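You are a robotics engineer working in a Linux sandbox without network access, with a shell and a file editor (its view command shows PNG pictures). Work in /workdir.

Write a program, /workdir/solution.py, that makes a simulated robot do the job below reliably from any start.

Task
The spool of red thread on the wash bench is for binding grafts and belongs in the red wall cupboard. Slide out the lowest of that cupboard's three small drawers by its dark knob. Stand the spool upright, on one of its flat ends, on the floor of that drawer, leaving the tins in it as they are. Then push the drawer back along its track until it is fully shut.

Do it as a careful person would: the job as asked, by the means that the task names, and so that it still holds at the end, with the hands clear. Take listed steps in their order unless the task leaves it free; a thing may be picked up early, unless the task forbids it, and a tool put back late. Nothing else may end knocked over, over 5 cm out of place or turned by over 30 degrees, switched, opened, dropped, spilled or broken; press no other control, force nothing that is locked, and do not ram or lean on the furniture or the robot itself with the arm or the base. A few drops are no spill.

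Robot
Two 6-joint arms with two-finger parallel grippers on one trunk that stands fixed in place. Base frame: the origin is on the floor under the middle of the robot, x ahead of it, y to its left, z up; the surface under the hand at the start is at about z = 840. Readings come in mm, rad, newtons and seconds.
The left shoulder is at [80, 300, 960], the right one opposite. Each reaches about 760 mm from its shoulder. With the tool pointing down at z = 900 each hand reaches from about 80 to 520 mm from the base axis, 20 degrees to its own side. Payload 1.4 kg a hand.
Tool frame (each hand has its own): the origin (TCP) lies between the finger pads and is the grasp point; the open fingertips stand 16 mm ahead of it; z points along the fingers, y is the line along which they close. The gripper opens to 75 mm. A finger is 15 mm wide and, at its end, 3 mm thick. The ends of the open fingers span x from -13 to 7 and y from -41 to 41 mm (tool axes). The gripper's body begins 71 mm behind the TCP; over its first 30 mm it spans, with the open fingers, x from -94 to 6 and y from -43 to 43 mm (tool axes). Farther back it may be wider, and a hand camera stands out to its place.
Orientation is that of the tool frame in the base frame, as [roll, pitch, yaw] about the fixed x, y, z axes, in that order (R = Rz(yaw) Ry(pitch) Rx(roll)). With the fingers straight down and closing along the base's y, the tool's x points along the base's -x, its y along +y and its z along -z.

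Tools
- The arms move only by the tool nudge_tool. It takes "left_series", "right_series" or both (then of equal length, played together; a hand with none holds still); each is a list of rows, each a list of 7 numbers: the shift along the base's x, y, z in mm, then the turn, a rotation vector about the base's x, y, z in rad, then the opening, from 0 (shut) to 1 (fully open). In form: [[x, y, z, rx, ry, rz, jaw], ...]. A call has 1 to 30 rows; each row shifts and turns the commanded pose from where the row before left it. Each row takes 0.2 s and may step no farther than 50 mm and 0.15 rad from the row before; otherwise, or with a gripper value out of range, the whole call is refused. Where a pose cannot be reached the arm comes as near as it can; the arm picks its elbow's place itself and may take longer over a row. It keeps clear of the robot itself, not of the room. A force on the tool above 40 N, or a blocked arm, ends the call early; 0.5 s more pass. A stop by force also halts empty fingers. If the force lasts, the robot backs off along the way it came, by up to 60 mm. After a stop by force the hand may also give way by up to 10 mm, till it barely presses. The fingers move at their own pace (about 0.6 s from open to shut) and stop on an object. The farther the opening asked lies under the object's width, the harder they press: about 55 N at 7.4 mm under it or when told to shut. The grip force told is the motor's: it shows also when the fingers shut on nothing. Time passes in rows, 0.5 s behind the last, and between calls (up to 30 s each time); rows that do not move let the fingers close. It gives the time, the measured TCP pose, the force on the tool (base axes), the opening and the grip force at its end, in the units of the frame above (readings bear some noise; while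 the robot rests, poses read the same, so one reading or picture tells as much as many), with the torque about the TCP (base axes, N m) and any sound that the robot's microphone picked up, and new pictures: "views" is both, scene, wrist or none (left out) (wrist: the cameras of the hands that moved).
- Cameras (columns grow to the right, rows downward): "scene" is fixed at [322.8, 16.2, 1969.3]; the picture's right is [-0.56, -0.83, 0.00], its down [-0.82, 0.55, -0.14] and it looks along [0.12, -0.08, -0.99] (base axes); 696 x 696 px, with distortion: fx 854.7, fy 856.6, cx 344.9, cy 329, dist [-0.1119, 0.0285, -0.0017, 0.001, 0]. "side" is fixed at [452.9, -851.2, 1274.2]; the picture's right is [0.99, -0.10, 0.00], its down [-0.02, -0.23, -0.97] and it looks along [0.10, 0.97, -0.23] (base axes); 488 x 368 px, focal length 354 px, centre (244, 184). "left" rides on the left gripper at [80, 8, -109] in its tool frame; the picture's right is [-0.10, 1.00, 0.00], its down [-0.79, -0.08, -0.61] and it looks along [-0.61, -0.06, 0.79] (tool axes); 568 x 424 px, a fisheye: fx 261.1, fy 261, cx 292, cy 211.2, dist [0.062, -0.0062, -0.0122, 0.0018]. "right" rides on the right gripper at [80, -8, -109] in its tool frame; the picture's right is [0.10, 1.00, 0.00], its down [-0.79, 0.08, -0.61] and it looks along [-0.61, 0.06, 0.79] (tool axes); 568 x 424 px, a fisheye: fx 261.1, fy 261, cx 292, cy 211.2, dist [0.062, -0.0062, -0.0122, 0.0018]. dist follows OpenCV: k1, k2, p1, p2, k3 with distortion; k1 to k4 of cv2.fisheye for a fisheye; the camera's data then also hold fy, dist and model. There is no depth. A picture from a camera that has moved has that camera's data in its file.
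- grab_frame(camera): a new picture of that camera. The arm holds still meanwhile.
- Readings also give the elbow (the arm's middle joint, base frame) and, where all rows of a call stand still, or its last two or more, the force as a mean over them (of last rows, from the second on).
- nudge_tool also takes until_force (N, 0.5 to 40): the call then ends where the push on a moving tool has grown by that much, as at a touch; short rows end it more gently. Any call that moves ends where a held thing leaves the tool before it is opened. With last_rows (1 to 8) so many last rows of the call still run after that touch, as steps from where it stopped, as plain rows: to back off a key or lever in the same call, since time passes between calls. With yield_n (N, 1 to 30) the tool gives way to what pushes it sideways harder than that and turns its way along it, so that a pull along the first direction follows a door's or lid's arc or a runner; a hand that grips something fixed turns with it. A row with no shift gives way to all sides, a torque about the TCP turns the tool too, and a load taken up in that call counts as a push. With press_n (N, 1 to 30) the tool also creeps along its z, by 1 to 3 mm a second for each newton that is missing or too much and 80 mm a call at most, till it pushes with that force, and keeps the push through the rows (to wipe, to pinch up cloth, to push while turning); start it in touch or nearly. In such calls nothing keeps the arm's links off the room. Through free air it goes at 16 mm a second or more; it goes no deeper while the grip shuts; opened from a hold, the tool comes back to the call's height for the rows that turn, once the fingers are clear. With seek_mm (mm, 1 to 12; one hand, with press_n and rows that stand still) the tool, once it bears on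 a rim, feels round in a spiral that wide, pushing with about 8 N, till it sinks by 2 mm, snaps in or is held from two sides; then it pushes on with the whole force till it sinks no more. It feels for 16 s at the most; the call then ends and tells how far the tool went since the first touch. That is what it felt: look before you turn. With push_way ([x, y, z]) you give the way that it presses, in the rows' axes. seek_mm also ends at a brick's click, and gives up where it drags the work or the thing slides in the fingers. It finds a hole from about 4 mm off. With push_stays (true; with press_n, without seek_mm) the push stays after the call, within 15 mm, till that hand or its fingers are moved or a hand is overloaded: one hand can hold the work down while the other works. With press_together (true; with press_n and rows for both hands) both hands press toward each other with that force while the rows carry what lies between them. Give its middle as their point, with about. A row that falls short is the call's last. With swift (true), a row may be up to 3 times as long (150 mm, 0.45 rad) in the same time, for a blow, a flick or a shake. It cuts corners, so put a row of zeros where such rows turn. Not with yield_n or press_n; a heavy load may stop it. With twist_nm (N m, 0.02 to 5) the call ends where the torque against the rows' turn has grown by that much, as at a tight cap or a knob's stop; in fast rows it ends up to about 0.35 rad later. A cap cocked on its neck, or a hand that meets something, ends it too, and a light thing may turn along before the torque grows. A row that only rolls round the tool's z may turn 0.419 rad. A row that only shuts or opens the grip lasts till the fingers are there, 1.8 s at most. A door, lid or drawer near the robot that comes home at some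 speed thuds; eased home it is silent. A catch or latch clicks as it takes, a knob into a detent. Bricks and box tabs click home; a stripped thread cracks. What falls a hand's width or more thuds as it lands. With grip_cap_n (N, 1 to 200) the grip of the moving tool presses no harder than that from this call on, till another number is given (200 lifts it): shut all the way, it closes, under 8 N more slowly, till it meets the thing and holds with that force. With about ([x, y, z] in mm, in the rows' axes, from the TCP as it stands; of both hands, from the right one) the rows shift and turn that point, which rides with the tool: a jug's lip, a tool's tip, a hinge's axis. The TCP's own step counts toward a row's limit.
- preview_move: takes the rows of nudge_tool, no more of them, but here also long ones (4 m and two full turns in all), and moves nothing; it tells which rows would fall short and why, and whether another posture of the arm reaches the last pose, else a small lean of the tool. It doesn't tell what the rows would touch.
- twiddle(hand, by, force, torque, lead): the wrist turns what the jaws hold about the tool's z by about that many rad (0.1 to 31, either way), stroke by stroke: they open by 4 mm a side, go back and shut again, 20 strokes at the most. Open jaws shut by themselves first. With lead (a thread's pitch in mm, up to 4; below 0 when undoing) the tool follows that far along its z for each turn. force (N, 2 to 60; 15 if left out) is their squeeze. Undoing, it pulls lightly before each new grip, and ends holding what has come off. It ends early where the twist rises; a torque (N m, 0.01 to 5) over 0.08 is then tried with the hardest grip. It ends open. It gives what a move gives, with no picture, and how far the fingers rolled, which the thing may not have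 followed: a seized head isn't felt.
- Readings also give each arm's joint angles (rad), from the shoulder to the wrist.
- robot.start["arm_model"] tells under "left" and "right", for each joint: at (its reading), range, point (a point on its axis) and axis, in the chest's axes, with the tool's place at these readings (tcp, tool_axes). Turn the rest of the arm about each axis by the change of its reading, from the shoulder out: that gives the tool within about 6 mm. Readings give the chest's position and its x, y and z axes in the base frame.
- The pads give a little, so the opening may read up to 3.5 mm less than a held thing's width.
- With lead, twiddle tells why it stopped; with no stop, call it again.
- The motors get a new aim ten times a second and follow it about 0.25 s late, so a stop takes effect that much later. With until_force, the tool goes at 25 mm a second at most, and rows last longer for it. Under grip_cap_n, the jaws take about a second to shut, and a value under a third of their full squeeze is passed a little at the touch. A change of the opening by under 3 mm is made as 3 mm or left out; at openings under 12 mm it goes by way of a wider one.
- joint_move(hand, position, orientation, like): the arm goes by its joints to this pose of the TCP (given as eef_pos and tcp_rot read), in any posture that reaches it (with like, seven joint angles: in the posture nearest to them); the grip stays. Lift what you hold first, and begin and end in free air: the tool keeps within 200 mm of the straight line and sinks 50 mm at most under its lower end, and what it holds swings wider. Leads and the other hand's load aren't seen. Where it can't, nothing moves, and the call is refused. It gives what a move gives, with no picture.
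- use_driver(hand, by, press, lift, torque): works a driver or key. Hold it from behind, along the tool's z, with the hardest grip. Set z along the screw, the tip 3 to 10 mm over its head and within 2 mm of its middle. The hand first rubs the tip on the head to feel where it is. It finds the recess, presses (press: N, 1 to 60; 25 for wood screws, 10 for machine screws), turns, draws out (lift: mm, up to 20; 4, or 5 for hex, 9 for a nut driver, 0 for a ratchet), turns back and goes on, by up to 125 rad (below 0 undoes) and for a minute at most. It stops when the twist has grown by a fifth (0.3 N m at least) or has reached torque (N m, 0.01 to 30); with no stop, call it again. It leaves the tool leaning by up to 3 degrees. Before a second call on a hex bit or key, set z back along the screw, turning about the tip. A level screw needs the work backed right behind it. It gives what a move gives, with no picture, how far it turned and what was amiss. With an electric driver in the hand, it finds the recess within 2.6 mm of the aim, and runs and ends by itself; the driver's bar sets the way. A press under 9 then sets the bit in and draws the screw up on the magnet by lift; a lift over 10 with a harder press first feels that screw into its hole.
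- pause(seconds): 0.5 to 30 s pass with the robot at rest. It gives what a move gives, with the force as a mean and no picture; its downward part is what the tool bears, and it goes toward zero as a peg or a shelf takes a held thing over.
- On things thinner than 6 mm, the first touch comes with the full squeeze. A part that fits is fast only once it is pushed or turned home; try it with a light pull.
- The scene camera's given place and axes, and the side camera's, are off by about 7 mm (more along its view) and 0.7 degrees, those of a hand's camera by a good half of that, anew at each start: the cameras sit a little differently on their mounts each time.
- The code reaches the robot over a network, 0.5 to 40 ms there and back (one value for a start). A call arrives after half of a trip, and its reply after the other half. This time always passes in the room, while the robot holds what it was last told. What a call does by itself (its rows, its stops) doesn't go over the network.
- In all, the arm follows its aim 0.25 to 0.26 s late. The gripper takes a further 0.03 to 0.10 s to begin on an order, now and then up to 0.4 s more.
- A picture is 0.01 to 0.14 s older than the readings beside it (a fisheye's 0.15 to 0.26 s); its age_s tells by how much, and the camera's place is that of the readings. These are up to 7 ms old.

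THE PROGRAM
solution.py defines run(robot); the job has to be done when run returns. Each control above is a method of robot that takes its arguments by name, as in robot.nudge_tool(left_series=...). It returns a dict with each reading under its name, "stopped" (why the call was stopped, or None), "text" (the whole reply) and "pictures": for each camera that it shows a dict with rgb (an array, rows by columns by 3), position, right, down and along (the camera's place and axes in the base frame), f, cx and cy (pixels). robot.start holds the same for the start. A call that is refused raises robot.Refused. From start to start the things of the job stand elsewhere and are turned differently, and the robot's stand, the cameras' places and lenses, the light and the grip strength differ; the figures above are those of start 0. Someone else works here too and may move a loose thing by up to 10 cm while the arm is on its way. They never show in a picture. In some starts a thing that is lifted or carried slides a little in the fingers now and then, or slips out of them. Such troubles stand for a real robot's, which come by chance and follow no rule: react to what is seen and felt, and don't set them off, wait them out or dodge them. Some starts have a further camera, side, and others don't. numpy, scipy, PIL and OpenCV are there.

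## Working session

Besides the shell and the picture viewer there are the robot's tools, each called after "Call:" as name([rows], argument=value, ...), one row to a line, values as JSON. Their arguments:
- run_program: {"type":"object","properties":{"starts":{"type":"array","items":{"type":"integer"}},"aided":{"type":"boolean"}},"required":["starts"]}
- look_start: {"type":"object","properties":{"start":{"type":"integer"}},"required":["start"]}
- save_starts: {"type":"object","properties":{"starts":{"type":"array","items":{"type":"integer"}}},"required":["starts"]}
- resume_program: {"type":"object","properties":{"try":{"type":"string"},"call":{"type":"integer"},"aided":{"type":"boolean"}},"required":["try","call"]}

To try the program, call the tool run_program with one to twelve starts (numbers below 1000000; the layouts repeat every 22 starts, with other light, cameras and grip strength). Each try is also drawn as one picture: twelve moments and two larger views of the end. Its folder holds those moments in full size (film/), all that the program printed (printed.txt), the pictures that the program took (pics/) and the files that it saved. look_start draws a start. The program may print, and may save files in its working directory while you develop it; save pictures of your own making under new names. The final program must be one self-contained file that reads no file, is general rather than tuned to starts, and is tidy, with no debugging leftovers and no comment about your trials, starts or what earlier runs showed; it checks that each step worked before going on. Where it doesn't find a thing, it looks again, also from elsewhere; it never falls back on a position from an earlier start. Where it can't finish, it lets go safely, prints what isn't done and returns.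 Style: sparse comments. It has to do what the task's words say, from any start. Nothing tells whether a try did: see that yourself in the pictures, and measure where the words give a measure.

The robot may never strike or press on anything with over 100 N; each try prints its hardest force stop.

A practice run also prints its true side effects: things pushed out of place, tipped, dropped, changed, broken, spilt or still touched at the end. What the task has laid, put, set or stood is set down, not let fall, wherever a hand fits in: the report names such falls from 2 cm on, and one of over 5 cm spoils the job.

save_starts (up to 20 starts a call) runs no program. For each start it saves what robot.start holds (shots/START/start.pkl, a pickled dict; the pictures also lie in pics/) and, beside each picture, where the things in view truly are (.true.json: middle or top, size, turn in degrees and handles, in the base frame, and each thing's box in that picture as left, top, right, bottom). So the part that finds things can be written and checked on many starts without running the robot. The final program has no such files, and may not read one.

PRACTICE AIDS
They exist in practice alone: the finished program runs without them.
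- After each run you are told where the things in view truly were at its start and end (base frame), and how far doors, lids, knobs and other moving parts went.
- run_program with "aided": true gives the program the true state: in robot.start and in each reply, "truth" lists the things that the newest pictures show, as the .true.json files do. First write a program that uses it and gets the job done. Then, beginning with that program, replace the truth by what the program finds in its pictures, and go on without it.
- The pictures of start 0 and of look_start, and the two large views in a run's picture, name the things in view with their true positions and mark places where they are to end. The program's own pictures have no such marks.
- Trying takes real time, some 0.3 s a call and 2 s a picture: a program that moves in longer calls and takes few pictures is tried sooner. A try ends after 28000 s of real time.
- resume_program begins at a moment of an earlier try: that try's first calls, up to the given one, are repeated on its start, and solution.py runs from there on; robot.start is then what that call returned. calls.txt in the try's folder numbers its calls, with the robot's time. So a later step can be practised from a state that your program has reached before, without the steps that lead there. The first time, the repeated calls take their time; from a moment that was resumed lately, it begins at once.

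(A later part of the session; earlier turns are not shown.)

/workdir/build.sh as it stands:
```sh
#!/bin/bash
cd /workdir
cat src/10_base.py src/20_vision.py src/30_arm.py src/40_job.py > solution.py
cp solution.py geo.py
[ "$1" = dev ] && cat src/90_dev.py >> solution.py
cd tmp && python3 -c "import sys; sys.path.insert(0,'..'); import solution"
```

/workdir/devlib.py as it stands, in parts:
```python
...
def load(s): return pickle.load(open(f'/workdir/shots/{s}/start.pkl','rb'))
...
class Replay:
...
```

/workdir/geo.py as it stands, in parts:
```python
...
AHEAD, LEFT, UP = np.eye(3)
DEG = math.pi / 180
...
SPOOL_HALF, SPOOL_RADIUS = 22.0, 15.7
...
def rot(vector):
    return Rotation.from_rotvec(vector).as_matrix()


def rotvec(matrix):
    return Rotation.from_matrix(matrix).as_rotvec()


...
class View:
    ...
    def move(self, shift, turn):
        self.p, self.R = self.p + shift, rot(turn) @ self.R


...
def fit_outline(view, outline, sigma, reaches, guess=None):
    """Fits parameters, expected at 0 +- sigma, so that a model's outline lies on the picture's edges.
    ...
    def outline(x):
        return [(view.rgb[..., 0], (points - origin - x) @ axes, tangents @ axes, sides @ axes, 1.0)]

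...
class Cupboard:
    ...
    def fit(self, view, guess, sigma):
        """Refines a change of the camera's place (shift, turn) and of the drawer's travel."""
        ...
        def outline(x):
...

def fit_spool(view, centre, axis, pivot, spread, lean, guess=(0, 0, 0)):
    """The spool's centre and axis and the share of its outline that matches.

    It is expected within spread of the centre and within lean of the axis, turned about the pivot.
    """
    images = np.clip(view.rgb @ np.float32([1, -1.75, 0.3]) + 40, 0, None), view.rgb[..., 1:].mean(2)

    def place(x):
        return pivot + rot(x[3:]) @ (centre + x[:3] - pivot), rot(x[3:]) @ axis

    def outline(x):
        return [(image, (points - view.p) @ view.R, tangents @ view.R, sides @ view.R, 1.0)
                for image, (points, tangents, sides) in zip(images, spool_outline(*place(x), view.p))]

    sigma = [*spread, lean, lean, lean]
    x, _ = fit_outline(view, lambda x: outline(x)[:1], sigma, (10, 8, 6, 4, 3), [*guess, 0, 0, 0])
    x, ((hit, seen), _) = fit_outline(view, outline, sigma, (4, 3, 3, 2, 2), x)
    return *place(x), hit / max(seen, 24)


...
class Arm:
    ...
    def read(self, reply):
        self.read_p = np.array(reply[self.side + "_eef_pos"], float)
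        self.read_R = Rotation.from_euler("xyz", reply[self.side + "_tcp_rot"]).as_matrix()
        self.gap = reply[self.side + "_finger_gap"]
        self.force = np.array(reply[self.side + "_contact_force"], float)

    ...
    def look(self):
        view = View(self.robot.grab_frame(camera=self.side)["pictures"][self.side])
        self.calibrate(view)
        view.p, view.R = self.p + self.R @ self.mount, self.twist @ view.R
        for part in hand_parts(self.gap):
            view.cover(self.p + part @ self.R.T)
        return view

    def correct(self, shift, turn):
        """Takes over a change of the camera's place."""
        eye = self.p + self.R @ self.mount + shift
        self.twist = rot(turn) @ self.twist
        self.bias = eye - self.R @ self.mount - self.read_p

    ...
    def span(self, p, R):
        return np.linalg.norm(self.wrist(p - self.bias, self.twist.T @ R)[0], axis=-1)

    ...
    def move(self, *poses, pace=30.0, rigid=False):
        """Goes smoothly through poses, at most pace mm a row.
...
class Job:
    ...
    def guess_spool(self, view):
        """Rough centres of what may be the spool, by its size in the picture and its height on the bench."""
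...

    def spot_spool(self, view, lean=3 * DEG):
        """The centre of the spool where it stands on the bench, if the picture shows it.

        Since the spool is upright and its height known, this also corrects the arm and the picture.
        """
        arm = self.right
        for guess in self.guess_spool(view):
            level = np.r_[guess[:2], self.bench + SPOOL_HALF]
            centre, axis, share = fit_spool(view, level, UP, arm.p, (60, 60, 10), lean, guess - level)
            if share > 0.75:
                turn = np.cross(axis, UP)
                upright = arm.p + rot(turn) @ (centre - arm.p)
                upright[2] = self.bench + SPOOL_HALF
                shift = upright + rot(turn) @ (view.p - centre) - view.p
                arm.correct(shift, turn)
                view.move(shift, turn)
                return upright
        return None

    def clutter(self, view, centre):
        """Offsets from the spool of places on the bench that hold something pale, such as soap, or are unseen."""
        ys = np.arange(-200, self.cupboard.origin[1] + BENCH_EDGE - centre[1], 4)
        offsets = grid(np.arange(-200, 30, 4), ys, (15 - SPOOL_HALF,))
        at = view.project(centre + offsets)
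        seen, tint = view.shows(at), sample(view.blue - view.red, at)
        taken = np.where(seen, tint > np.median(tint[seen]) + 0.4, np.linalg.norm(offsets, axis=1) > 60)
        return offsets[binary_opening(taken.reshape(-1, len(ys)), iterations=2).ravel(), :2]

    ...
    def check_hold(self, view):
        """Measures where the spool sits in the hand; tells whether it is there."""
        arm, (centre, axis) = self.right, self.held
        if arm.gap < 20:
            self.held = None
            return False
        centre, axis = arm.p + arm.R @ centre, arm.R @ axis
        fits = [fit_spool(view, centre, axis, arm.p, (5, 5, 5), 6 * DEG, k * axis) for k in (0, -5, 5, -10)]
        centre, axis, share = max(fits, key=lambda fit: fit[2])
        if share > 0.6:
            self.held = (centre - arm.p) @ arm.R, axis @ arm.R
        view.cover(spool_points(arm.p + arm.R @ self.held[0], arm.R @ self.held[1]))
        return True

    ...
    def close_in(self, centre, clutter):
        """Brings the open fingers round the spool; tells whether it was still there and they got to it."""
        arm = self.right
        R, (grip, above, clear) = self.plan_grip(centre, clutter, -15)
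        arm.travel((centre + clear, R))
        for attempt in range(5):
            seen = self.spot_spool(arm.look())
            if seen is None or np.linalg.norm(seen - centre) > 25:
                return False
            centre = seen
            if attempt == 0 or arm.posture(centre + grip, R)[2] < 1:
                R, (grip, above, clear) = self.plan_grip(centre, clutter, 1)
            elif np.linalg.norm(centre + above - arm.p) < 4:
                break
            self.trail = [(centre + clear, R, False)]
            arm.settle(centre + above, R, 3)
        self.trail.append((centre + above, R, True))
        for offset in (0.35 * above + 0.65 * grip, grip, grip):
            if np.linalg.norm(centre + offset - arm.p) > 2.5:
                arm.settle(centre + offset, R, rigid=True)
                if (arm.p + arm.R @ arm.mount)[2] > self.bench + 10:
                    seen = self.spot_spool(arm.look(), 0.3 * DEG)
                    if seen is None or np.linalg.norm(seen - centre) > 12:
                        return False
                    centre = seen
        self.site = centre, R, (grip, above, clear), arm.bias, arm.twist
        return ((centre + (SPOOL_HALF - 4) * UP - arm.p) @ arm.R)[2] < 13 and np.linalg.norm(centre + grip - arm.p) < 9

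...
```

```bash
cd /workdir && python3 - <<'E'
import pickle
L,F=pickle.load(open('runs/013_start8/log.pkl','rb'))
for i in range(102,109):
    n,k,o=L[i]
    print(i,n,o.get('time_s'),o.get('right_eef_pos'),o.get('right_tcp_rot'),o.get('right_finger_gap'),o.get('right_grip_force'),[(t['centre'],t['tilt']) for t in o.get('truth',[]) if t['name']=='thread spool'])
print(L[106][2]['text'][:900])
E
```

```text
102 nudge_tool 129.9 [660.1, -229.4, 877.5] [-3.102, 0.89, -3.11] 75.0 0.0 [([665.0, -230.0, 862.0], 0)]
103 nudge_tool 130.8 [661.5, -229.4, 878.7] [-3.103, 0.899, -3.112] 75.0 0.2 [([665.0, -230.0, 862.0], 0)]
104 grab_frame None None None None None [([665.0, -230.0, 862.0], 0)]
105 nudge_tool 132.6 [661.6, -229.4, 879.1] [-3.103, 0.899, -3.112] 29.8 58.5 [([665.0, -230.0, 862.0], 0)]
106 nudge_tool 134.8 [655.4, -228.5, 913.9] [-3.107, 0.914, -3.112] 29.6 59.6 [([659.0, -231.0, 891.0], 1)]
107 nudge_tool 136.3 [632.3, -258.4, 942.2] [-3.107, 0.915, -3.121] 29.6 58.9 [([636.0, -257.0, 920.0], 1)]
108 grab_frame None None None None None [([636.0, -257.0, 920.0], 1)]
time_s: 134.8
left_eef_pos: [392.8, 201.5, 1085.9]
left_tcp_rot: [3.124, 1.276, 2.735]
left_contact_force: [-0.4, -0.5, -0.6]
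left_wrist_torque: [-0.05, -0.04, 0.01]
left_finger_gap: 56.0
left_grip_force: 0.0
left_joint angles: [0.216, -0.562, 0.0, 2.313, 0.119, 1.408, -0.056]
left_elbow: [-57.8, 326.0, 1183.0]
right_eef_pos: [655.4, -228.5, 913.9]
right_tcp_rot: [-3.107, 0.914, -3.112]
right_contact_force: [6.9, 0.5, -1.0]
right_wrist_torque: [0.02, -0.04, 0.01]
right_finger_gap: 29.6
right_grip_force: 59.6
right_joint angles: [0.15, 0.716, 0.0, 1.349, 0.168, 1.702, 0.075]
right_elbow: [250.9, -271.0, 1159.2]
right joints allow a turn about the tool's z of: [1.92, -2.094]
chest position: [0.1, -0.0, 959.8]
chest axes: [[1.0, 0.0, 0.0], [0.0, 1.0, 0.0], [0.0, 0.0, 1.0]]
```

```bash
cd /workdir && python3 - <<'E'
def sub(p,a,b):
    s=open(p).read(); assert s.count(a)==1,(p,a,s.count(a)); open(p,'w').write(s.replace(a,b))
V,A,J='src/20_vision.py','src/30_arm.py','src/40_job.py'
sub(V,'''def fit_spool(view, centre, axis, pivot, spread, lean, guess=(0, 0, 0)):''','''def fit_spool(view, centre, axis, pivot, spread, lean, guess=None):''')
sub(V,'''    It is expected within spread of the centre and within lean of the axis, turned about the pivot.
''','''    It is expected within spread of the centre and within lean of the axis, turned about the pivot. The fit
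    begins there, or with a wide search at a guessed offset.
''')
sub(V,'''    sigma = [*spread, lean, lean, lean]
    x, _ = fit_outline(view, lambda x: outline(x)[:1], sigma, (10, 8, 6, 4, 3), [*guess, 0, 0, 0])
''','''    x, sigma = None, np.r_[np.broadcast_to(spread, 3), np.broadcast_to(lean, 3)]
    if guess is not None:
        x, _ = fit_outline(view, lambda x: outline(x)[:1], sigma, (10, 8, 6, 4, 3), [*guess, 0, 0, 0])
''')
s=open(J).read()
a=s.index('    def spot_spool'); b=s.index('    def clutter')
s=s[:a]+'''    def spot_spool(self, view, lean=3 * DEG, known=None):
        """The centre of the spool where it stands on the bench, if the picture shows it.

        Since the spool is upright and its height known, this also corrects the arm and the picture.
        """
        arm, fits = self.right, []
        for guess in self.guess_spool(view):
            level = np.r_[guess[:2], self.bench + SPOOL_HALF]
            fits.append(fit_spool(view, level, UP, arm.p, (60, 60, 10), lean, guess - level))
        fits = [fit for fit in fits if fit[2] > 0.75]
        if known is not None:
            fits.insert(0, fit_spool(view, known, UP, arm.p, 2, lean))
        centre, axis, share = max(fits, key=lambda fit: fit[2], default=(None, None, 0))
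        if share < 0.6:
            return None
        turn = np.cross(axis, UP)
        upright = arm.p + rot(turn) @ (centre - arm.p)
        upright[2] = self.bench + SPOOL_HALF
        shift = upright + rot(turn) @ (view.p - centre) - view.p
        arm.correct(shift, turn)
        view.move(shift, turn)
        return upright

'''+s[b:]
open(J,'w').write(s)
sub(J,'''            seen = self.spot_spool(arm.look())
            if seen is None or np.linalg.norm(seen - centre) > 25:''','''            seen = self.spot_spool(arm.look(), (1 if attempt else 3) * DEG, centre)
            if seen is None or np.linalg.norm(seen - centre) > 25:''')
sub(J,'''            elif np.linalg.norm(centre + above - arm.p) < 4:
''','''            elif math.dist(centre + above, arm.p) < 4 and abs(arm.span(centre + above, R) - arm.span(arm.p, arm.R)) < 3:
''')
sub(J,'''self.spot_spool(arm.look(), 0.3 * DEG)''','''self.spot_spool(arm.look(), 0.3 * DEG, centre)''')
sub(J,'''arm.p, (5, 5, 5), 6 * DEG, k * axis)''','''arm.p, 5, 6 * DEG, k * axis)''')
E
./build.sh dev; cat > t_occ.py <<'E'
import geo as G, numpy as np, pickle, sys
from devlib import *
np.set_printoptions(precision=1,suppress=True)
# replay the close looks of a run with the arm's readings only
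for run,idx in (('014_start21',(33,35,38,41,43)),('013_start8',(38,40,43,45,47)),('014_start25',(33,35,38,40,42))):
    r=Replay(run); j=G.Job(r); c=None; print(run)
    for n,i in enumerate(idx):
        j.right.read(r.L[i-1][2]); r.i=i-1
        c2=j.spot_spool(j.right.look(),[3,3,1,.3,.3][n]*G.DEG,c if n else None)
        print(' ',i,c2,j.right.bias,np.degrees(G.rotvec(j.right.twist))); c=c2 if c2 is not None else c
E
python3 t_occ.py
```

```text
014_start21
  33 [ 576.9 -298.1  861.6] [-0.  0. 12.] [ 0.2 -2.5  0. ]
  35 [ 580.9 -300.   861.6] [ 0.   0.  12.1] [ 0.2 -3.1  0. ]
  38 [ 581.7 -298.2  861.6] [ 0.   0.  11.5] [ 0.3 -3.1 -0. ]
  41 [ 581.2 -298.3  861.6] [ 0.  -0.  11.8] [ 0.4 -3.1 -0. ]
  43 [ 580.7 -298.4  861.6] [ 0.  -0.  11.4] [ 0.4 -3.1 -0. ]
013_start8
  38 [ 663.8 -223.   862. ] [ 0.   0.  -1.3] [0.5 1.5 0. ]
  40 [ 664.1 -229.3  862. ] [ 0.   0.  -3.7] [1.1 2.  0. ]
  43 [ 663.9 -228.   862. ] [ 0.   0.  -4.9] [1.  1.9 0. ]
  45 [ 663.8 -227.8  862. ] [ 0.  0. -5.] [1. 2. 0.]
  47 [ 664.7 -227.9  862. ] [ 0.   0.  -5.7] [1. 2. 0.]
014_start25
  33 [ 593.3 -205.8  862.8] [-0.   0.   2.2] [ 0.1 -0.1  0. ]
  35 [ 591.6 -203.6  862.8] [0.  0.  1.2] [ 0.1  0.4 -0. ]
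  38 [ 590.3 -203.4  862.8] [0. 0. 0.] [ 0.1  0.8 -0. ]
  40 [ 590.5 -203.1  862.8] [ 0.   0.  -0.1] [-0.   0.9 -0. ]
  42 [ 590.5 -203.   862.8] [0.  0.  0.3] [-0.1  0.9 -0. ]
```

Call:
run_program(starts=[8,20,21,101,202,303,404,505,606,707,808,909], aided=true)

```text
start 8: the program ran to its end; ended at 165 s after 102 calls; force stops 0; side effects: none; picture: runs/015_start8/film.png
truly, at the start (base frame, mm): grafting drawer middle [692.0, 20.0, 1158.0], slid to 0.0 (shut 0.0, open 158.0); thread spool middle [727.0, -216.0, 862.0], turned -89.0 degrees; soap tablet middle [483.0, -305.0, 849.0], turned -78.0 degrees; soap tablet middle [483.0, -250.0, 849.0], turned -90.0 degrees; soap tablet middle [553.0, -305.0, 849.0], turned -54.0 degrees; soap tablet middle [553.0, -250.0, 849.0], turned -66.0 degrees; well pump switch middle [476.0, 375.0, 752.0], turned to -30.0 degrees (shut -30.0, open 30.0); priming cock middle [515.0, 482.0, 830.0], turned to -0.0 degrees (shut 0.0, open 90.0); peg drawer middle [523.0, -406.0, 702.0], slid to 0.0 (shut 0.0, open 360.0); dish cloth middle [440.0, -566.0, 841.0], its own corners [[308.0, -494.0, 841.0], [309.0, -498.0, 843.0], [569.0, -498.0, 843.0], [570.0, -497.0, 841.0]], 53% lying open; pot of basil middle [710.0, -471.0, 965.0], turned -90.0 degrees
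truly, at the end (base frame, mm): grafting drawer middle [692.0, 20.0, 1158.0], slid to -0.0 (shut 0.0, open 158.0); thread spool middle [717.0, -74.0, 1161.0], turned -119.0 degrees; soap tablet middle [483.0, -305.0, 849.0], turned -78.0 degrees; soap tablet middle [483.0, -250.0, 849.0], turned -90.0 degrees; soap tablet middle [553.0, -305.0, 849.0], turned -54.0 degrees; soap tablet middle [553.0, -250.0, 849.0], turned -66.0 degrees; dish cloth middle [440.0, -566.0, 841.0], its own corners [[308.0, -494.0, 841.0], [309.0, -498.0, 843.0], [569.0, -498.0, 843.0], [570.0, -497.0, 841.0]], 53% lying open; peg drawer middle [523.0, -406.0, 702.0], slid to 0.0 (shut 0.0, open 360.0); pot of basil middle [710.0, -471.0, 965.0], turned -90.0 degrees; plant tag drawer middle [692.0, 20.0, 1247.0], slid to 0.0 (shut 0.0, open 158.0); well pump switch middle [476.0, 375.0, 752.0], turned to -30.0 degrees (shut -30.0, open 30.0); priming cock middle [515.0, 482.0, 830.0], turned to -0.0 degrees (shut 0.0, open 90.0); button drawer middle [736.0, -283.0, 1276.0], slid to 0.0 (shut 0.0, open 115.0); elastic drawer middle [736.0, -398.0, 1276.0], slid to 0.0 (shut 0.0, open 115.0); raffia drawer middle [692.0, 20.0, 1335.0], slid to 0.0 (shut 0.0, open 158.0)
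truly, parts that move: grafting drawer slides from 0 (shut) to 158 (open) mm: 0 at the start, 0 to 158.4 on the way, -0 at the end; well pump switch turns from -30 (shut) to 30 (open) degrees: -30 at the start, -30 to -30 on the way, -30 at the end; priming cock turns from 0 (shut) to 90 (open) degrees: -0 at the start, -0 to -0 on the way, -0 at the end; peg drawer slides from 0 (shut) to 360 (open) mm: 0 at the start, 0 to 0 on the way, 0 at the end; plant tag drawer slides from 0 (shut) to 158 (open) mm: 0 at the start, 0 to 0 on the way, 0 at the end; raffia drawer slides from 0 (shut) to 158 (open) mm: 0 at the start, 0 to 0 on the way, 0 at the end; button drawer slides from 0 (shut) to 115 (open) mm: 0 at the start, 0 to 0 on the way, 0 at the end; elastic drawer slides from 0 (shut) to 115 (open) mm: 0 at the start, 0 to 0 on the way, 0 at the end
Done: the spool stands in the lowest drawer, and the drawer is shut.

start 20: the program ran to its end; ended at 167 s after 104 calls; force stops 0; side effects: none; picture: runs/015_start20/film.png
truly, at the start (base frame, mm): grafting drawer middle [692.0, 20.0, 1158.0], slid to 0.0 (shut 0.0, open 158.0); thread spool middle [713.0, -324.0, 862.0], turned 89.0 degrees; soap tablet middle [390.0, -353.0, 849.0], turned -90.0 degrees; soap tablet middle [460.0, -353.0, 849.0], turned -66.0 degrees; soap tablet middle [390.0, -408.0, 849.0], turned -78.0 degrees; soap tablet middle [460.0, -408.0, 849.0], turned -54.0 degrees; well pump switch middle [476.0, 375.0, 752.0], turned to -30.0 degrees (shut -30.0, open 30.0); priming cock middle [515.0, 482.0, 830.0], turned to -0.0 degrees (shut 0.0, open 90.0); peg drawer middle [523.0, -406.0, 702.0], slid to 0.0 (shut 0.0, open 360.0); dish cloth middle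 [440.0, -566.0, 841.0], its own corners [[308.0, -494.0, 841.0], [309.0, -498.0, 843.0], [569.0, -498.0, 843.0], [570.0, -497.0, 841.0]], 53% lying open; pot of basil middle [710.0, -471.0, 965.0], turned -90.0 degrees
truly, at the end (base frame, mm): grafting drawer middle [692.0, 20.0, 1158.0], slid to -0.0 (shut 0.0, open 158.0); thread spool middle [721.0, -75.0, 1161.0], turned 90.0 degrees; soap tablet middle [390.0, -353.0, 849.0], turned -90.0 degrees; soap tablet middle [460.0, -353.0, 849.0], turned -66.0 degrees; soap tablet middle [390.0, -408.0, 849.0], turned -78.0 degrees; soap tablet middle [460.0, -408.0, 849.0], turned -54.0 degrees; dish cloth middle [440.0, -566.0, 841.0], its own corners [[308.0, -494.0, 841.0], [309.0, -498.0, 843.0], [569.0, -498.0, 843.0], [570.0, -497.0, 841.0]], 53% lying open; peg drawer middle [523.0, -406.0, 702.0], slid to 0.0 (shut 0.0, open 360.0); pot of basil middle [710.0, -471.0, 965.0], turned -90.0 degrees; plant tag drawer middle [692.0, 20.0, 1247.0], slid to 0.0 (shut 0.0, open 158.0); well pump switch middle [476.0, 375.0, 752.0], turned to -30.0 degrees (shut -30.0, open 30.0); priming cock middle [515.0, 482.0, 830.0], turned to -0.0 degrees (shut 0.0, open 90.0); button drawer middle [736.0, -283.0, 1276.0], slid to 0.0 (shut 0.0, open 115.0); elastic drawer middle [736.0, -398.0, 1276.0], slid to 0.0 (shut 0.0, open 115.0); raffia drawer middle [692.0, 20.0, 1335.0], slid to 0.0 (shut 0.0, open 158.0)
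truly, parts that move: grafting drawer slides from 0 (shut) to 158 (open) mm: 0 at the start, 0 to 158.4 on the way, -0 at the end; well pump switch turns from -30 (shut) to 30 (open) degrees: -30 at the start, -30 to -30 on the way, -30 at the end; priming cock turns from 0 (shut) to 90 (open) degrees: -0 at the start, -0 to -0 on the way, -0 at the end; peg drawer slides from 0 (shut) to 360 (open) mm: 0 at the start, 0 to 0 on the way, 0 at the end; plant tag drawer slides from 0 (shut) to 158 (open) mm: 0 at the start, 0 to 0 on the way, 0 at the end; raffia drawer slides from 0 (shut) to 158 (open) mm: 0 at the start, 0 to 0 on the way, 0 at the end; button drawer slides from 0 (shut) to 115 (open) mm: 0 at the start, 0 to 0 on the way, 0 at the end; elastic drawer slides from 0 (shut) to 115 (open) mm: 0 at the start, 0 to 0 on the way, 0 at the end
Done: the spool stands in the lowest drawer, and the drawer is shut.

start 21: the program ran to its end; ended at 175 s after 111 calls; force stops 0; side effects: none; picture: runs/015_start21/film.png
truly, at the start (base frame, mm): grafting drawer middle [692.0, -30.0, 1158.0], slid to 0.0 (shut 0.0, open 158.0); thread spool middle [578.0, -300.0, 862.0], turned -176.0 degrees; soap tablet middle [445.0, -300.0, 849.0], turned -90.0 degrees; soap tablet middle [445.0, -355.0, 849.0], turned -78.0 degrees; soap tablet middle [515.0, -300.0, 849.0], turned -66.0 degrees; soap tablet middle [515.0, -355.0, 849.0], turned -54.0 degrees; well pump switch middle [476.0, 325.0, 752.0], turned to -30.0 degrees (shut -30.0, open 30.0); peg drawer middle [523.0, -456.0, 702.0], slid to 0.0 (shut 0.0, open 360.0); dish cloth middle [440.0, -616.0, 841.0], its own corners [[308.0, -544.0, 841.0], [309.0, -548.0, 843.0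], [569.0, -548.0, 843.0], [570.0, -547.0, 841.0]], 53% lying open; pot of basil middle [710.0, -521.0, 965.0], turned -90.0 degrees; suction valve middle [335.0, 600.0, 580.0], turned to 90.0 degrees (shut 0.0, open 90.0)
truly, at the end (base frame, mm): grafting drawer middle [692.0, -30.0, 1158.0], slid to 0.0 (shut 0.0, open 158.0); thread spool middle [729.0, -122.0, 1161.0], turned -178.0 degrees; soap tablet middle [445.0, -355.0, 849.0], turned -78.0 degrees; soap tablet middle [445.0, -300.0, 849.0], turned -90.0 degrees; soap tablet middle [515.0, -355.0, 849.0], turned -54.0 degrees; soap tablet middle [515.0, -300.0, 849.0], turned -66.0 degrees; dish cloth middle [440.0, -616.0, 841.0], its own corners [[308.0, -544.0, 841.0], [309.0, -548.0, 843.0], [569.0, -548.0, 843.0], [570.0, -547.0, 841.0]], 53% lying open; peg drawer middle [523.0, -456.0, 702.0], slid to 0.0 (shut 0.0, open 360.0); pot of basil middle [710.0, -521.0, 965.0], turned -90.0 degrees; plant tag drawer middle [692.0, -30.0, 1247.0], slid to 0.0 (shut 0.0, open 158.0); button drawer middle [736.0, -333.0, 1276.0], slid to 0.0 (shut 0.0, open 115.0); elastic drawer middle [736.0, -448.0, 1276.0], slid to 0.0 (shut 0.0, open 115.0)
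truly, parts that move: grafting drawer slides from 0 (shut) to 158 (open) mm: 0 at the start, 0 to 158.4 on the way, 0 at the end; well pump switch turns from -30 (shut) to 30 (open) degrees: -30 at the start, -30 to -30 on the way, -30 at the end; peg drawer slides from 0 (shut) to 360 (open) mm: 0 at the start, 0 to 0 on the way, 0 at the end; suction valve turns from 0 (shut) to 90 (open) degrees: 90 at the start, 90 to 90 on the way, 90 at the end; plant tag drawer slides from 0 (shut) to 158 (open) mm: 0 at the start, 0 to 0 on the way, 0 at the end; button drawer slides from 0 (shut) to 115 (open) mm: 0 at the start, 0 to 0 on the way, 0 at the end; elastic drawer slides from 0 (shut) to 115 (open) mm: 0 at the start, 0 to 0 on the way, 0 at the end; raffia drawer slides from 0 (shut) to 158 (open) mm: 0 at the start, 0 to 0 on the way, 0 at the end
Done: the spool stands in the lowest drawer, and the drawer is shut.

start 101: the program ran to its end; ended at 175 s after 122 calls; force stops 0; side effects: thread spool tipped; thread spool on the floor; thread spool was dropped, not set down; picture: runs/015_start101/film.png
truly, at the start (base frame, mm): grafting drawer middle [692.0, -30.0, 1158.0], slid to 0.0 (shut 0.0, open 158.0); thread spool middle [779.0, -279.0, 862.0], turned -111.0 degrees; soap tablet middle [545.0, -300.0, 849.0], turned -90.0 degrees; well pump switch middle [476.0, 325.0, 752.0], turned to -30.0 degrees (shut -30.0, open 30.0); soap tablet middle [545.0, -355.0, 849.0], turned -78.0 degrees; priming cock middle [515.0, 432.0, 830.0], turned to -0.0 degrees (shut 0.0, open 90.0); soap tablet middle [615.0, -300.0, 849.0], turned -66.0 degrees; soap tablet middle [615.0, -355.0, 849.0], turned -54.0 degrees; peg drawer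 middle [523.0, -456.0, 702.0], slid to 0.0 (shut 0.0, open 360.0); dish cloth middle [440.0, -616.0, 841.0], its own corners [[308.0, -544.0, 841.0], [309.0, -548.0, 843.0], [569.0, -548.0, 843.0], [570.0, -547.0, 841.0]], 53% lying open; pot of basil middle [710.0, -521.0, 965.0], turned -90.0 degrees; hand pump lever middle [170.0, 636.0, 993.0], turned to -0.0 degrees (shut 0.0, open 35.0); suction valve middle [335.0, 600.0, 580.0], turned to 90.0 degrees (shut 0.0, open 90.0)
truly, at the end (base frame, mm): grafting drawer middle [533.0, -30.0, 1158.0], slid to 158.4 (shut 0.0, open 158.0); thread spool middle [773.0, 64.0, 15.0], turned -161.0 degrees; grafting drawer top [572.0, -30.0, 1139.0], turned -90.0 degrees; grafting wax tin middle [523.0, 88.0, 1150.0], turned -96.0 degrees; soap tablet middle [545.0, -355.0, 849.0], turned -78.0 degrees; soap tablet middle [545.0, -300.0, 849.0], turned -90.0 degrees; grafting wax tin middle [524.0, -29.0, 1150.0], turned -96.0 degrees; soap tablet middle [615.0, -355.0, 849.0], turned -54.0 degrees; soap tablet middle [615.0, -300.0, 849.0], turned -66.0 degrees; dish cloth middle [440.0, -616.0, 841.0], its own corners [[308.0, -544.0, 841.0], [309.0, -548.0, 843.0], [569.0, -548.0, 843.0], [570.0, -547.0, 841.0]], 53% lying open; priming cock middle [515.0, 432.0, 830.0], turned to -0.0 degrees (shut 0.0, open 90.0); well pump switch middle [476.0, 325.0, 752.0], turned to -30.0 degrees (shut -30.0, open 30.0); pot of basil middle [710.0, -521.0, 965.0], turned -90.0 degrees; plant tag drawer middle [692.0, -30.0, 1247.0], slid to 0.0 (shut 0.0, open 158.0); button drawer middle [736.0, -333.0, 1276.0], slid to 0.0 (shut 0.0, open 115.0); elastic drawer middle [736.0, -448.0, 1276.0], slid to 0.0 (shut 0.0, open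 115.0)
truly, parts that move: grafting drawer slides from 0 (shut) to 158 (open) mm: 0 at the start, 0 to 158.4 on the way, 158.4 at the end; well pump switch turns from -30 (shut) to 30 (open) degrees: -30 at the start, -30 to -30 on the way, -30 at the end; priming cock turns from 0 (shut) to 90 (open) degrees: -0 at the start, -0 to -0 on the way, -0 at the end; peg drawer slides from 0 (shut) to 360 (open) mm: 0 at the start, 0 to 0 on the way, 0 at the end; hand pump lever turns from 0 (shut) to 35 (open) degrees: -0 at the start, -0 to -0 on the way, -0 at the end; suction valve turns from 0 (shut) to 90 (open) degrees: 90 at the start, 90 to 90 on the way, 90 at the end; plant tag drawer slides from 0 (shut) to 158 (open) mm: 0 at the start, 0 to 0 on the way, 0 at the end; button drawer slides from 0 (shut) to 115 (open) mm: 0 at the start, 0 to 0 on the way, 0 at the end
Not done: the spool does not stand in the drawer (the spool was not found)

start 202: the program ran to its end; ended at 170 s after 110 calls; force stops 0; side effects: none; picture: runs/015_start202/film.png
truly, at the start (base frame, mm): grafting drawer middle [692.0, 20.0, 1158.0], slid to 0.0 (shut 0.0, open 158.0); thread spool middle [679.0, -305.0, 862.0], turned -140.0 degrees; soap tablet middle [420.0, -305.0, 849.0], turned -78.0 degrees; soap tablet middle [420.0, -250.0, 849.0], turned -90.0 degrees; soap tablet middle [490.0, -305.0, 849.0], turned -54.0 degrees; soap tablet middle [490.0, -250.0, 849.0], turned -66.0 degrees; well pump switch middle [476.0, 375.0, 752.0], turned to -30.0 degrees (shut -30.0, open 30.0); priming cock middle [515.0, 482.0, 830.0], turned to -0.0 degrees (shut 0.0, open 90.0); peg drawer middle [523.0, -406.0, 702.0], slid to 0.0 (shut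 0.0, open 360.0); dish cloth middle [440.0, -566.0, 841.0], its own corners [[308.0, -494.0, 841.0], [309.0, -498.0, 843.0], [569.0, -498.0, 843.0], [570.0, -497.0, 841.0]], 53% lying open; pot of basil middle [710.0, -471.0, 965.0], turned -90.0 degrees
truly, at the end (base frame, mm): grafting drawer middle [692.0, 20.0, 1158.0], slid to -0.0 (shut 0.0, open 158.0); thread spool middle [718.0, -74.0, 1161.0], turned -143.0 degrees; soap tablet middle [420.0, -305.0, 849.0], turned -78.0 degrees; soap tablet middle [420.0, -250.0, 849.0], turned -90.0 degrees; soap tablet middle [490.0, -305.0, 849.0], turned -54.0 degrees; soap tablet middle [490.0, -250.0, 849.0], turned -66.0 degrees; dish cloth middle [440.0, -566.0, 841.0], its own corners [[308.0, -494.0, 841.0], [309.0, -498.0, 843.0], [569.0, -498.0, 843.0], [570.0, -497.0, 841.0]], 53% lying open; peg drawer middle [523.0, -406.0, 702.0], slid to 0.0 (shut 0.0, open 360.0); pot of basil middle [710.0, -471.0, 965.0], turned -90.0 degrees; plant tag drawer middle [692.0, 20.0, 1247.0], slid to 0.0 (shut 0.0, open 158.0); well pump switch middle [476.0, 375.0, 752.0], turned to -30.0 degrees (shut -30.0, open 30.0); priming cock middle [515.0, 482.0, 830.0], turned to -0.0 degrees (shut 0.0, open 90.0); button drawer middle [736.0, -283.0, 1276.0], slid to 0.0 (shut 0.0, open 115.0); elastic drawer middle [736.0, -398.0, 1276.0], slid to 0.0 (shut 0.0, open 115.0); raffia drawer middle [692.0, 20.0, 1335.0], slid to 0.0 (shut 0.0, open 158.0); thimble drawer middle [736.0, -513.0, 1276.0], slid to 0.0 (shut 0.0, open 115.0)
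truly, parts that move: grafting drawer slides from 0 (shut) to 158 (open) mm: 0 at the start, 0 to 158.4 on the way, -0 at the end; well pump switch turns from -30 (shut) to 30 (open) degrees: -30 at the start, -30 to -30 on the way, -30 at the end; priming cock turns from 0 (shut) to 90 (open) degrees: -0 at the start, -0 to -0 on the way, -0 at the end; peg drawer slides from 0 (shut) to 360 (open) mm: 0 at the start, 0 to 0 on the way, 0 at the end; plant tag drawer slides from 0 (shut) to 158 (open) mm: 0 at the start, 0 to 0 on the way, 0 at the end; raffia drawer slides from 0 (shut) to 158 (open) mm: 0 at the start, 0 to 0 on the way, 0 at the end; button drawer slides from 0 (shut) to 115 (open) mm: 0 at the start, 0 to 0 on the way, 0 at the end; elastic drawer slides from 0 (shut) to 115 (open) mm: 0 at the start, 0 to 0 on the way, 0 at the end
Done: the spool stands in the lowest drawer, and the drawer is shut.

start 303: the program ran to its end; ended at 136 s after 75 calls; force stops 0; side effects: none; picture: runs/015_start303/film.png
truly, at the start (base frame, mm): grafting drawer middle [742.0, 20.0, 1158.0], slid to 0.0 (shut 0.0, open 158.0); thread spool middle [750.0, -241.0, 862.0], turned -160.0 degrees; soap tablet middle [583.0, -305.0, 849.0], turned -78.0 degrees; soap tablet middle [583.0, -250.0, 849.0], turned -90.0 degrees; well pump switch middle [526.0, 375.0, 752.0], turned to -30.0 degrees (shut -30.0, open 30.0); priming cock middle [565.0, 482.0, 830.0], turned to -0.0 degrees (shut 0.0, open 90.0); soap tablet middle [653.0, -305.0, 849.0], turned -54.0 degrees; soap tablet middle [653.0, -250.0, 849.0], turned -66.0 degrees; peg drawer middle [573.0, -406.0, 702.0], slid to 0.0 (shut 0.0, open 360.0); dish cloth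 middle [490.0, -566.0, 841.0], its own corners [[358.0, -494.0, 841.0], [359.0, -498.0, 843.0], [619.0, -498.0, 843.0], [620.0, -497.0, 841.0]], 53% lying open; pot of basil middle [760.0, -471.0, 965.0], turned -90.0 degrees
truly, at the end (base frame, mm): grafting drawer middle [583.0, 20.0, 1158.0], slid to 158.4 (shut 0.0, open 158.0); thread spool middle [808.0, -266.0, 862.0], turned -159.0 degrees; grafting drawer top [622.0, 20.0, 1139.0], turned -90.0 degrees; grafting wax tin middle [573.0, 138.0, 1150.0], turned -96.0 degrees; soap tablet middle [583.0, -305.0, 849.0], turned -78.0 degrees; grafting wax tin middle [574.0, 21.0, 1150.0], turned -96.0 degrees; soap tablet middle [583.0, -250.0, 849.0], turned -90.0 degrees; soap tablet middle [653.0, -305.0, 849.0], turned -54.0 degrees; dish cloth middle [490.0, -566.0, 841.0], its own corners [[358.0, -494.0, 841.0], [359.0, -498.0, 843.0], [619.0, -498.0, 843.0], [620.0, -497.0, 841.0]], 53% lying open; soap tablet middle [653.0, -250.0, 849.0], turned -66.0 degrees; peg drawer middle [573.0, -406.0, 702.0], slid to 0.0 (shut 0.0, open 360.0); well pump switch middle [526.0, 375.0, 752.0], turned to -30.0 degrees (shut -30.0, open 30.0); pot of basil middle [760.0, -471.0, 965.0], turned -90.0 degrees; plant tag drawer middle [742.0, 20.0, 1247.0], slid to 0.0 (shut 0.0, open 158.0); priming cock middle [565.0, 482.0, 830.0], turned to -0.0 degrees (shut 0.0, open 90.0)
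truly, parts that move: grafting drawer slides from 0 (shut) to 158 (open) mm: 0 at the start, 0 to 158.4 on the way, 158.4 at the end; well pump switch turns from -30 (shut) to 30 (open) degrees: -30 at the start, -30 to -30 on the way, -30 at the end; priming cock turns from 0 (shut) to 90 (open) degrees: -0 at the start, -0 to -0 on the way, -0 at the end; peg drawer slides from 0 (shut) to 360 (open) mm: 0 at the start, 0 to 0 on the way, 0 at the end; plant tag drawer slides from 0 (shut) to 158 (open) mm: 0 at the start, 0 to 0 on the way, 0 at the end; raffia drawer slides from 0 (shut) to 158 (open) mm: 0 at the start, 0 to 0 on the way, 0 at the end; button drawer slides from 0 (shut) to 115 (open) mm: 0 at the start, 0 to 0 on the way, 0 at the end; elastic drawer slides from 0 (shut) to 115 (open) mm: 0 at the start, 0 to 0 on the way, 0 at the end
Not done: the spool does not stand in the drawer (there is no room to grip the spool)

start 404: the program ran to its end; ended at 164 s after 100 calls; force stops 0; side effects: none; picture: runs/015_start404/film.png
truly, at the start (base frame, mm): grafting drawer middle [692.0, 20.0, 1158.0], slid to 0.0 (shut 0.0, open 158.0); thread spool middle [727.0, -216.0, 862.0], turned -89.0 degrees; soap tablet middle [483.0, -305.0, 849.0], turned -78.0 degrees; soap tablet middle [483.0, -250.0, 849.0], turned -90.0 degrees; soap tablet middle [553.0, -305.0, 849.0], turned -54.0 degrees; soap tablet middle [553.0, -250.0, 849.0], turned -66.0 degrees; well pump switch middle [476.0, 375.0, 752.0], turned to -30.0 degrees (shut -30.0, open 30.0); priming cock middle [515.0, 482.0, 830.0], turned to -0.0 degrees (shut 0.0, open 90.0); peg drawer middle [523.0, -406.0, 702.0], slid to 0.0 (shut 0.0, open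 360.0); dish cloth middle [440.0, -566.0, 841.0], its own corners [[308.0, -494.0, 841.0], [309.0, -498.0, 843.0], [569.0, -498.0, 843.0], [570.0, -497.0, 841.0]], 53% lying open; pot of basil middle [710.0, -471.0, 965.0], turned -90.0 degrees
truly, at the end (base frame, mm): grafting drawer middle [692.0, 20.0, 1158.0], slid to -0.0 (shut 0.0, open 158.0); thread spool middle [714.0, -75.0, 1161.0], turned -113.0 degrees; soap tablet middle [483.0, -305.0, 849.0], turned -78.0 degrees; soap tablet middle [483.0, -250.0, 849.0], turned -90.0 degrees; soap tablet middle [553.0, -305.0, 849.0], turned -54.0 degrees; soap tablet middle [553.0, -250.0, 849.0], turned -66.0 degrees; dish cloth middle [440.0, -566.0, 841.0], its own corners [[308.0, -494.0, 841.0], [309.0, -498.0, 843.0], [569.0, -498.0, 843.0], [570.0, -497.0, 841.0]], 53% lying open; pot of basil middle [710.0, -471.0, 965.0], turned -90.0 degrees; plant tag drawer middle [692.0, 20.0, 1247.0], slid to 0.0 (shut 0.0, open 158.0); well pump switch middle [476.0, 375.0, 752.0], turned to -30.0 degrees (shut -30.0, open 30.0); priming cock middle [515.0, 482.0, 830.0], turned to -0.0 degrees (shut 0.0, open 90.0); button drawer middle [736.0, -283.0, 1276.0], slid to 0.0 (shut 0.0, open 115.0); elastic drawer middle [736.0, -398.0, 1276.0], slid to 0.0 (shut 0.0, open 115.0); raffia drawer middle [692.0, 20.0, 1335.0], slid to 0.0 (shut 0.0, open 158.0)
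truly, parts that move: grafting drawer slides from 0 (shut) to 158 (open) mm: 0 at the start, 0 to 158.4 on the way, -0 at the end; well pump switch turns from -30 (shut) to 30 (open) degrees: -30 at the start, -30 to -30 on the way, -30 at the end; priming cock turns from 0 (shut) to 90 (open) degrees: -0 at the start, -0 to -0 on the way, -0 at the end; peg drawer slides from 0 (shut) to 360 (open) mm: 0 at the start, 0 to 0 on the way, 0 at the end; plant tag drawer slides from 0 (shut) to 158 (open) mm: 0 at the start, 0 to 0 on the way, 0 at the end; raffia drawer slides from 0 (shut) to 158 (open) mm: 0 at the start, 0 to 0 on the way, 0 at the end; button drawer slides from 0 (shut) to 115 (open) mm: 0 at the start, 0 to 0 on the way, 0 at the end; elastic drawer slides from 0 (shut) to 115 (open) mm: 0 at the start, 0 to 0 on the way, 0 at the end
Done: the spool stands in the lowest drawer, and the drawer is shut.

start 505: the program ran to its end; ended at 175 s after 111 calls; force stops 0; side effects: none; picture: runs/015_start505/film.png
truly, at the start (base frame, mm): grafting drawer middle [692.0, -30.0, 1158.0], slid to 0.0 (shut 0.0, open 158.0); thread spool middle [578.0, -300.0, 862.0], turned -176.0 degrees; soap tablet middle [445.0, -300.0, 849.0], turned -90.0 degrees; soap tablet middle [445.0, -355.0, 849.0], turned -78.0 degrees; soap tablet middle [515.0, -300.0, 849.0], turned -66.0 degrees; soap tablet middle [515.0, -355.0, 849.0], turned -54.0 degrees; well pump switch middle [476.0, 325.0, 752.0], turned to -30.0 degrees (shut -30.0, open 30.0); priming cock middle [515.0, 432.0, 830.0], turned to -0.0 degrees (shut 0.0, open 90.0); peg drawer middle [523.0, -456.0, 702.0], slid to 0.0 (shut 0.0, open 360.0); dish cloth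 middle [440.0, -616.0, 841.0], its own corners [[308.0, -544.0, 841.0], [309.0, -548.0, 843.0], [569.0, -548.0, 843.0], [570.0, -547.0, 841.0]], 53% lying open; pot of basil middle [710.0, -521.0, 965.0], turned -90.0 degrees; hand pump lever middle [170.0, 636.0, 993.0], turned to -0.0 degrees (shut 0.0, open 35.0); suction valve middle [335.0, 600.0, 580.0], turned to 90.0 degrees (shut 0.0, open 90.0)
truly, at the end (base frame, mm): grafting drawer middle [692.0, -30.0, 1158.0], slid to -0.0 (shut 0.0, open 158.0); thread spool middle [735.0, -123.0, 1161.0], turned -179.0 degrees; soap tablet middle [445.0, -355.0, 849.0], turned -78.0 degrees; soap tablet middle [445.0, -300.0, 849.0], turned -90.0 degrees; soap tablet middle [515.0, -355.0, 849.0], turned -54.0 degrees; soap tablet middle [515.0, -300.0, 849.0], turned -66.0 degrees; dish cloth middle [440.0, -616.0, 841.0], its own corners [[308.0, -544.0, 841.0], [309.0, -548.0, 843.0], [569.0, -548.0, 843.0], [570.0, -547.0, 841.0]], 53% lying open; pot of basil middle [710.0, -521.0, 965.0], turned -90.0 degrees; well pump switch middle [476.0, 325.0, 752.0], turned to -30.0 degrees (shut -30.0, open 30.0); priming cock middle [515.0, 432.0, 830.0], turned to -0.0 degrees (shut 0.0, open 90.0); plant tag drawer middle [692.0, -30.0, 1247.0], slid to 0.0 (shut 0.0, open 158.0); button drawer middle [736.0, -333.0, 1276.0], slid to 0.0 (shut 0.0, open 115.0); elastic drawer middle [736.0, -448.0, 1276.0], slid to 0.0 (shut 0.0, open 115.0)
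truly, parts that move: grafting drawer slides from 0 (shut) to 158 (open) mm: 0 at the start, 0 to 158.4 on the way, -0 at the end; well pump switch turns from -30 (shut) to 30 (open) degrees: -30 at the start, -30 to -30 on the way, -30 at the end; priming cock turns from 0 (shut) to 90 (open) degrees: -0 at the start, -0 to -0 on the way, -0 at the end; peg drawer slides from 0 (shut) to 360 (open) mm: 0 at the start, 0 to 0 on the way, 0 at the end; hand pump lever turns from 0 (shut) to 35 (open) degrees: -0 at the start, -0 to -0 on the way, -0 at the end; suction valve turns from 0 (shut) to 90 (open) degrees: 90 at the start, 90 to 90 on the way, 90 at the end; plant tag drawer slides from 0 (shut) to 158 (open) mm: 0 at the start, 0 to 0 on the way, 0 at the end; button drawer slides from 0 (shut) to 115 (open) mm: 0 at the start, 0 to 0 on the way, 0 at the end
Done: the spool stands in the lowest drawer, and the drawer is shut.

start 606: the program ran to its end; ended at 161 s after 102 calls; force stops 0; side effects: none; picture: runs/015_start606/film.png
truly, at the start (base frame, mm): grafting drawer middle [692.0, 20.0, 1158.0], slid to 0.0 (shut 0.0, open 158.0); thread spool middle [602.0, -219.0, 862.0], turned 150.0 degrees; soap tablet middle [443.0, -305.0, 849.0], turned -78.0 degrees; soap tablet middle [443.0, -250.0, 849.0], turned -90.0 degrees; soap tablet middle [513.0, -305.0, 849.0], turned -54.0 degrees; soap tablet middle [513.0, -250.0, 849.0], turned -66.0 degrees; well pump switch middle [476.0, 375.0, 752.0], turned to -30.0 degrees (shut -30.0, open 30.0); priming cock middle [515.0, 482.0, 830.0], turned to -0.0 degrees (shut 0.0, open 90.0); peg drawer middle [523.0, -406.0, 702.0], slid to 0.0 (shut 0.0, open 360.0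); dish cloth middle [440.0, -566.0, 841.0], its own corners [[308.0, -494.0, 841.0], [309.0, -498.0, 843.0], [569.0, -498.0, 843.0], [570.0, -497.0, 841.0]], 53% lying open; pot of basil middle [710.0, -471.0, 965.0], turned -90.0 degrees
truly, at the end (base frame, mm): grafting drawer middle [692.0, 20.0, 1158.0], slid to -0.0 (shut 0.0, open 158.0); thread spool middle [720.0, -73.0, 1161.0], turned 152.0 degrees; soap tablet middle [443.0, -305.0, 849.0], turned -78.0 degrees; soap tablet middle [443.0, -250.0, 849.0], turned -90.0 degrees; soap tablet middle [513.0, -305.0, 849.0], turned -54.0 degrees; soap tablet middle [513.0, -250.0, 849.0], turned -66.0 degrees; dish cloth middle [440.0, -566.0, 841.0], its own corners [[308.0, -494.0, 841.0], [309.0, -498.0, 843.0], [569.0, -498.0, 843.0], [570.0, -497.0, 841.0]], 53% lying open; peg drawer middle [523.0, -406.0, 702.0], slid to 0.0 (shut 0.0, open 360.0); pot of basil middle [710.0, -471.0, 965.0], turned -90.0 degrees; plant tag drawer middle [692.0, 20.0, 1247.0], slid to 0.0 (shut 0.0, open 158.0); well pump switch middle [476.0, 375.0, 752.0], turned to -30.0 degrees (shut -30.0, open 30.0); button drawer middle [736.0, -283.0, 1276.0], slid to 0.0 (shut 0.0, open 115.0); elastic drawer middle [736.0, -398.0, 1276.0], slid to 0.0 (shut 0.0, open 115.0); raffia drawer middle [692.0, 20.0, 1335.0], slid to 0.0 (shut 0.0, open 158.0); thimble drawer middle [736.0, -513.0, 1276.0], slid to 0.0 (shut 0.0, open 115.0)
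truly, parts that move: grafting drawer slides from 0 (shut) to 158 (open) mm: 0 at the start, 0 to 158.4 on the way, -0 at the end; well pump switch turns from -30 (shut) to 30 (open) degrees: -30 at the start, -30 to -30 on the way, -30 at the end; priming cock turns from 0 (shut) to 90 (open) degrees: -0 at the start, -0 to -0 on the way, -0 at the end; peg drawer slides from 0 (shut) to 360 (open) mm: 0 at the start, 0 to 0 on the way, 0 at the end; plant tag drawer slides from 0 (shut) to 158 (open) mm: 0 at the start, 0 to 0 on the way, 0 at the end; raffia drawer slides from 0 (shut) to 158 (open) mm: 0 at the start, 0 to 0 on the way, 0 at the end; button drawer slides from 0 (shut) to 115 (open) mm: 0 at the start, 0 to 0 on the way, 0 at the end; elastic drawer slides from 0 (shut) to 115 (open) mm: 0 at the start, 0 to 0 on the way, 0 at the end
Done: the spool stands in the lowest drawer, and the drawer is shut.

start 707: the program ran to its end; ended at 162 s after 100 calls; force stops 0; side effects: none; picture: runs/015_start707/film.png
truly, at the start (base frame, mm): grafting drawer middle [692.0, 20.0, 1158.0], slid to 0.0 (shut 0.0, open 158.0); thread spool middle [590.0, -206.0, 862.0], turned -168.0 degrees; soap tablet middle [390.0, -274.0, 849.0], turned -78.0 degrees; soap tablet middle [460.0, -274.0, 849.0], turned -54.0 degrees; soap tablet middle [390.0, -219.0, 849.0], turned -90.0 degrees; soap tablet middle [460.0, -219.0, 849.0], turned -66.0 degrees; well pump switch middle [476.0, 375.0, 752.0], turned to -30.0 degrees (shut -30.0, open 30.0); priming cock middle [515.0, 482.0, 830.0], turned to -0.0 degrees (shut 0.0, open 90.0); peg drawer middle [523.0, -406.0, 702.0], slid to 0.0 (shut 0.0, open 360.0); dish cloth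 middle [440.0, -566.0, 841.0], its own corners [[308.0, -494.0, 841.0], [309.0, -498.0, 843.0], [569.0, -498.0, 843.0], [570.0, -497.0, 841.0]], 53% lying open; pot of basil middle [710.0, -471.0, 965.0], turned -90.0 degrees
truly, at the end (base frame, mm): grafting drawer middle [692.0, 20.0, 1158.0], slid to -0.0 (shut 0.0, open 158.0); thread spool middle [719.0, -74.0, 1161.0], turned -173.0 degrees; soap tablet middle [390.0, -274.0, 849.0], turned -78.0 degrees; soap tablet middle [460.0, -274.0, 849.0], turned -54.0 degrees; soap tablet middle [390.0, -219.0, 849.0], turned -90.0 degrees; soap tablet middle [460.0, -219.0, 849.0], turned -66.0 degrees; dish cloth middle [440.0, -566.0, 841.0], its own corners [[308.0, -494.0, 841.0], [309.0, -498.0, 843.0], [569.0, -498.0, 843.0], [570.0, -497.0, 841.0]], 53% lying open; peg drawer middle [523.0, -406.0, 702.0], slid to 0.0 (shut 0.0, open 360.0); pot of basil middle [710.0, -471.0, 965.0], turned -90.0 degrees; plant tag drawer middle [692.0, 20.0, 1247.0], slid to 0.0 (shut 0.0, open 158.0); priming cock middle [515.0, 482.0, 830.0], turned to -0.0 degrees (shut 0.0, open 90.0); button drawer middle [736.0, -283.0, 1276.0], slid to 0.0 (shut 0.0, open 115.0); elastic drawer middle [736.0, -398.0, 1276.0], slid to 0.0 (shut 0.0, open 115.0); raffia drawer middle [692.0, 20.0, 1335.0], slid to 0.0 (shut 0.0, open 158.0); thimble drawer middle [736.0, -513.0, 1276.0], slid to 0.0 (shut 0.0, open 115.0)
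truly, parts that move: grafting drawer slides from 0 (shut) to 158 (open) mm: 0 at the start, 0 to 158.4 on the way, -0 at the end; well pump switch turns from -30 (shut) to 30 (open) degrees: -30 at the start, -30 to -30 on the way, -30 at the end; priming cock turns from 0 (shut) to 90 (open) degrees: -0 at the start, -0 to -0 on the way, -0 at the end; peg drawer slides from 0 (shut) to 360 (open) mm: 0 at the start, 0 to 0 on the way, 0 at the end; plant tag drawer slides from 0 (shut) to 158 (open) mm: 0 at the start, 0 to 0 on the way, 0 at the end; raffia drawer slides from 0 (shut) to 158 (open) mm: 0 at the start, 0 to 0 on the way, 0 at the end; button drawer slides from 0 (shut) to 115 (open) mm: 0 at the start, 0 to 0 on the way, 0 at the end; elastic drawer slides from 0 (shut) to 115 (open) mm: 0 at the start, 0 to 0 on the way, 0 at the end
Done: the spool stands in the lowest drawer, and the drawer is shut.

start 808: the program ran to its end; ended at 161 s after 98 calls; force stops 0; side effects: none; picture: runs/015_start808/film.png
truly, at the start (base frame, mm): grafting drawer middle [692.0, 20.0, 1158.0], slid to 0.0 (shut 0.0, open 158.0); thread spool middle [518.0, -217.0, 862.0], turned 93.0 degrees; soap tablet middle [390.0, -282.0, 849.0], turned -90.0 degrees; soap tablet middle [390.0, -337.0, 849.0], turned -78.0 degrees; soap tablet middle [460.0, -282.0, 849.0], turned -66.0 degrees; soap tablet middle [460.0, -337.0, 849.0], turned -54.0 degrees; well pump switch middle [476.0, 375.0, 752.0], turned to -30.0 degrees (shut -30.0, open 30.0); priming cock middle [515.0, 482.0, 830.0], turned to -0.0 degrees (shut 0.0, open 90.0); peg drawer middle [523.0, -406.0, 702.0], slid to 0.0 (shut 0.0, open 360.0); dish cloth middle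 [440.0, -566.0, 841.0], its own corners [[308.0, -494.0, 841.0], [309.0, -498.0, 843.0], [569.0, -498.0, 843.0], [570.0, -497.0, 841.0]], 53% lying open; pot of basil middle [710.0, -471.0, 965.0], turned -90.0 degrees
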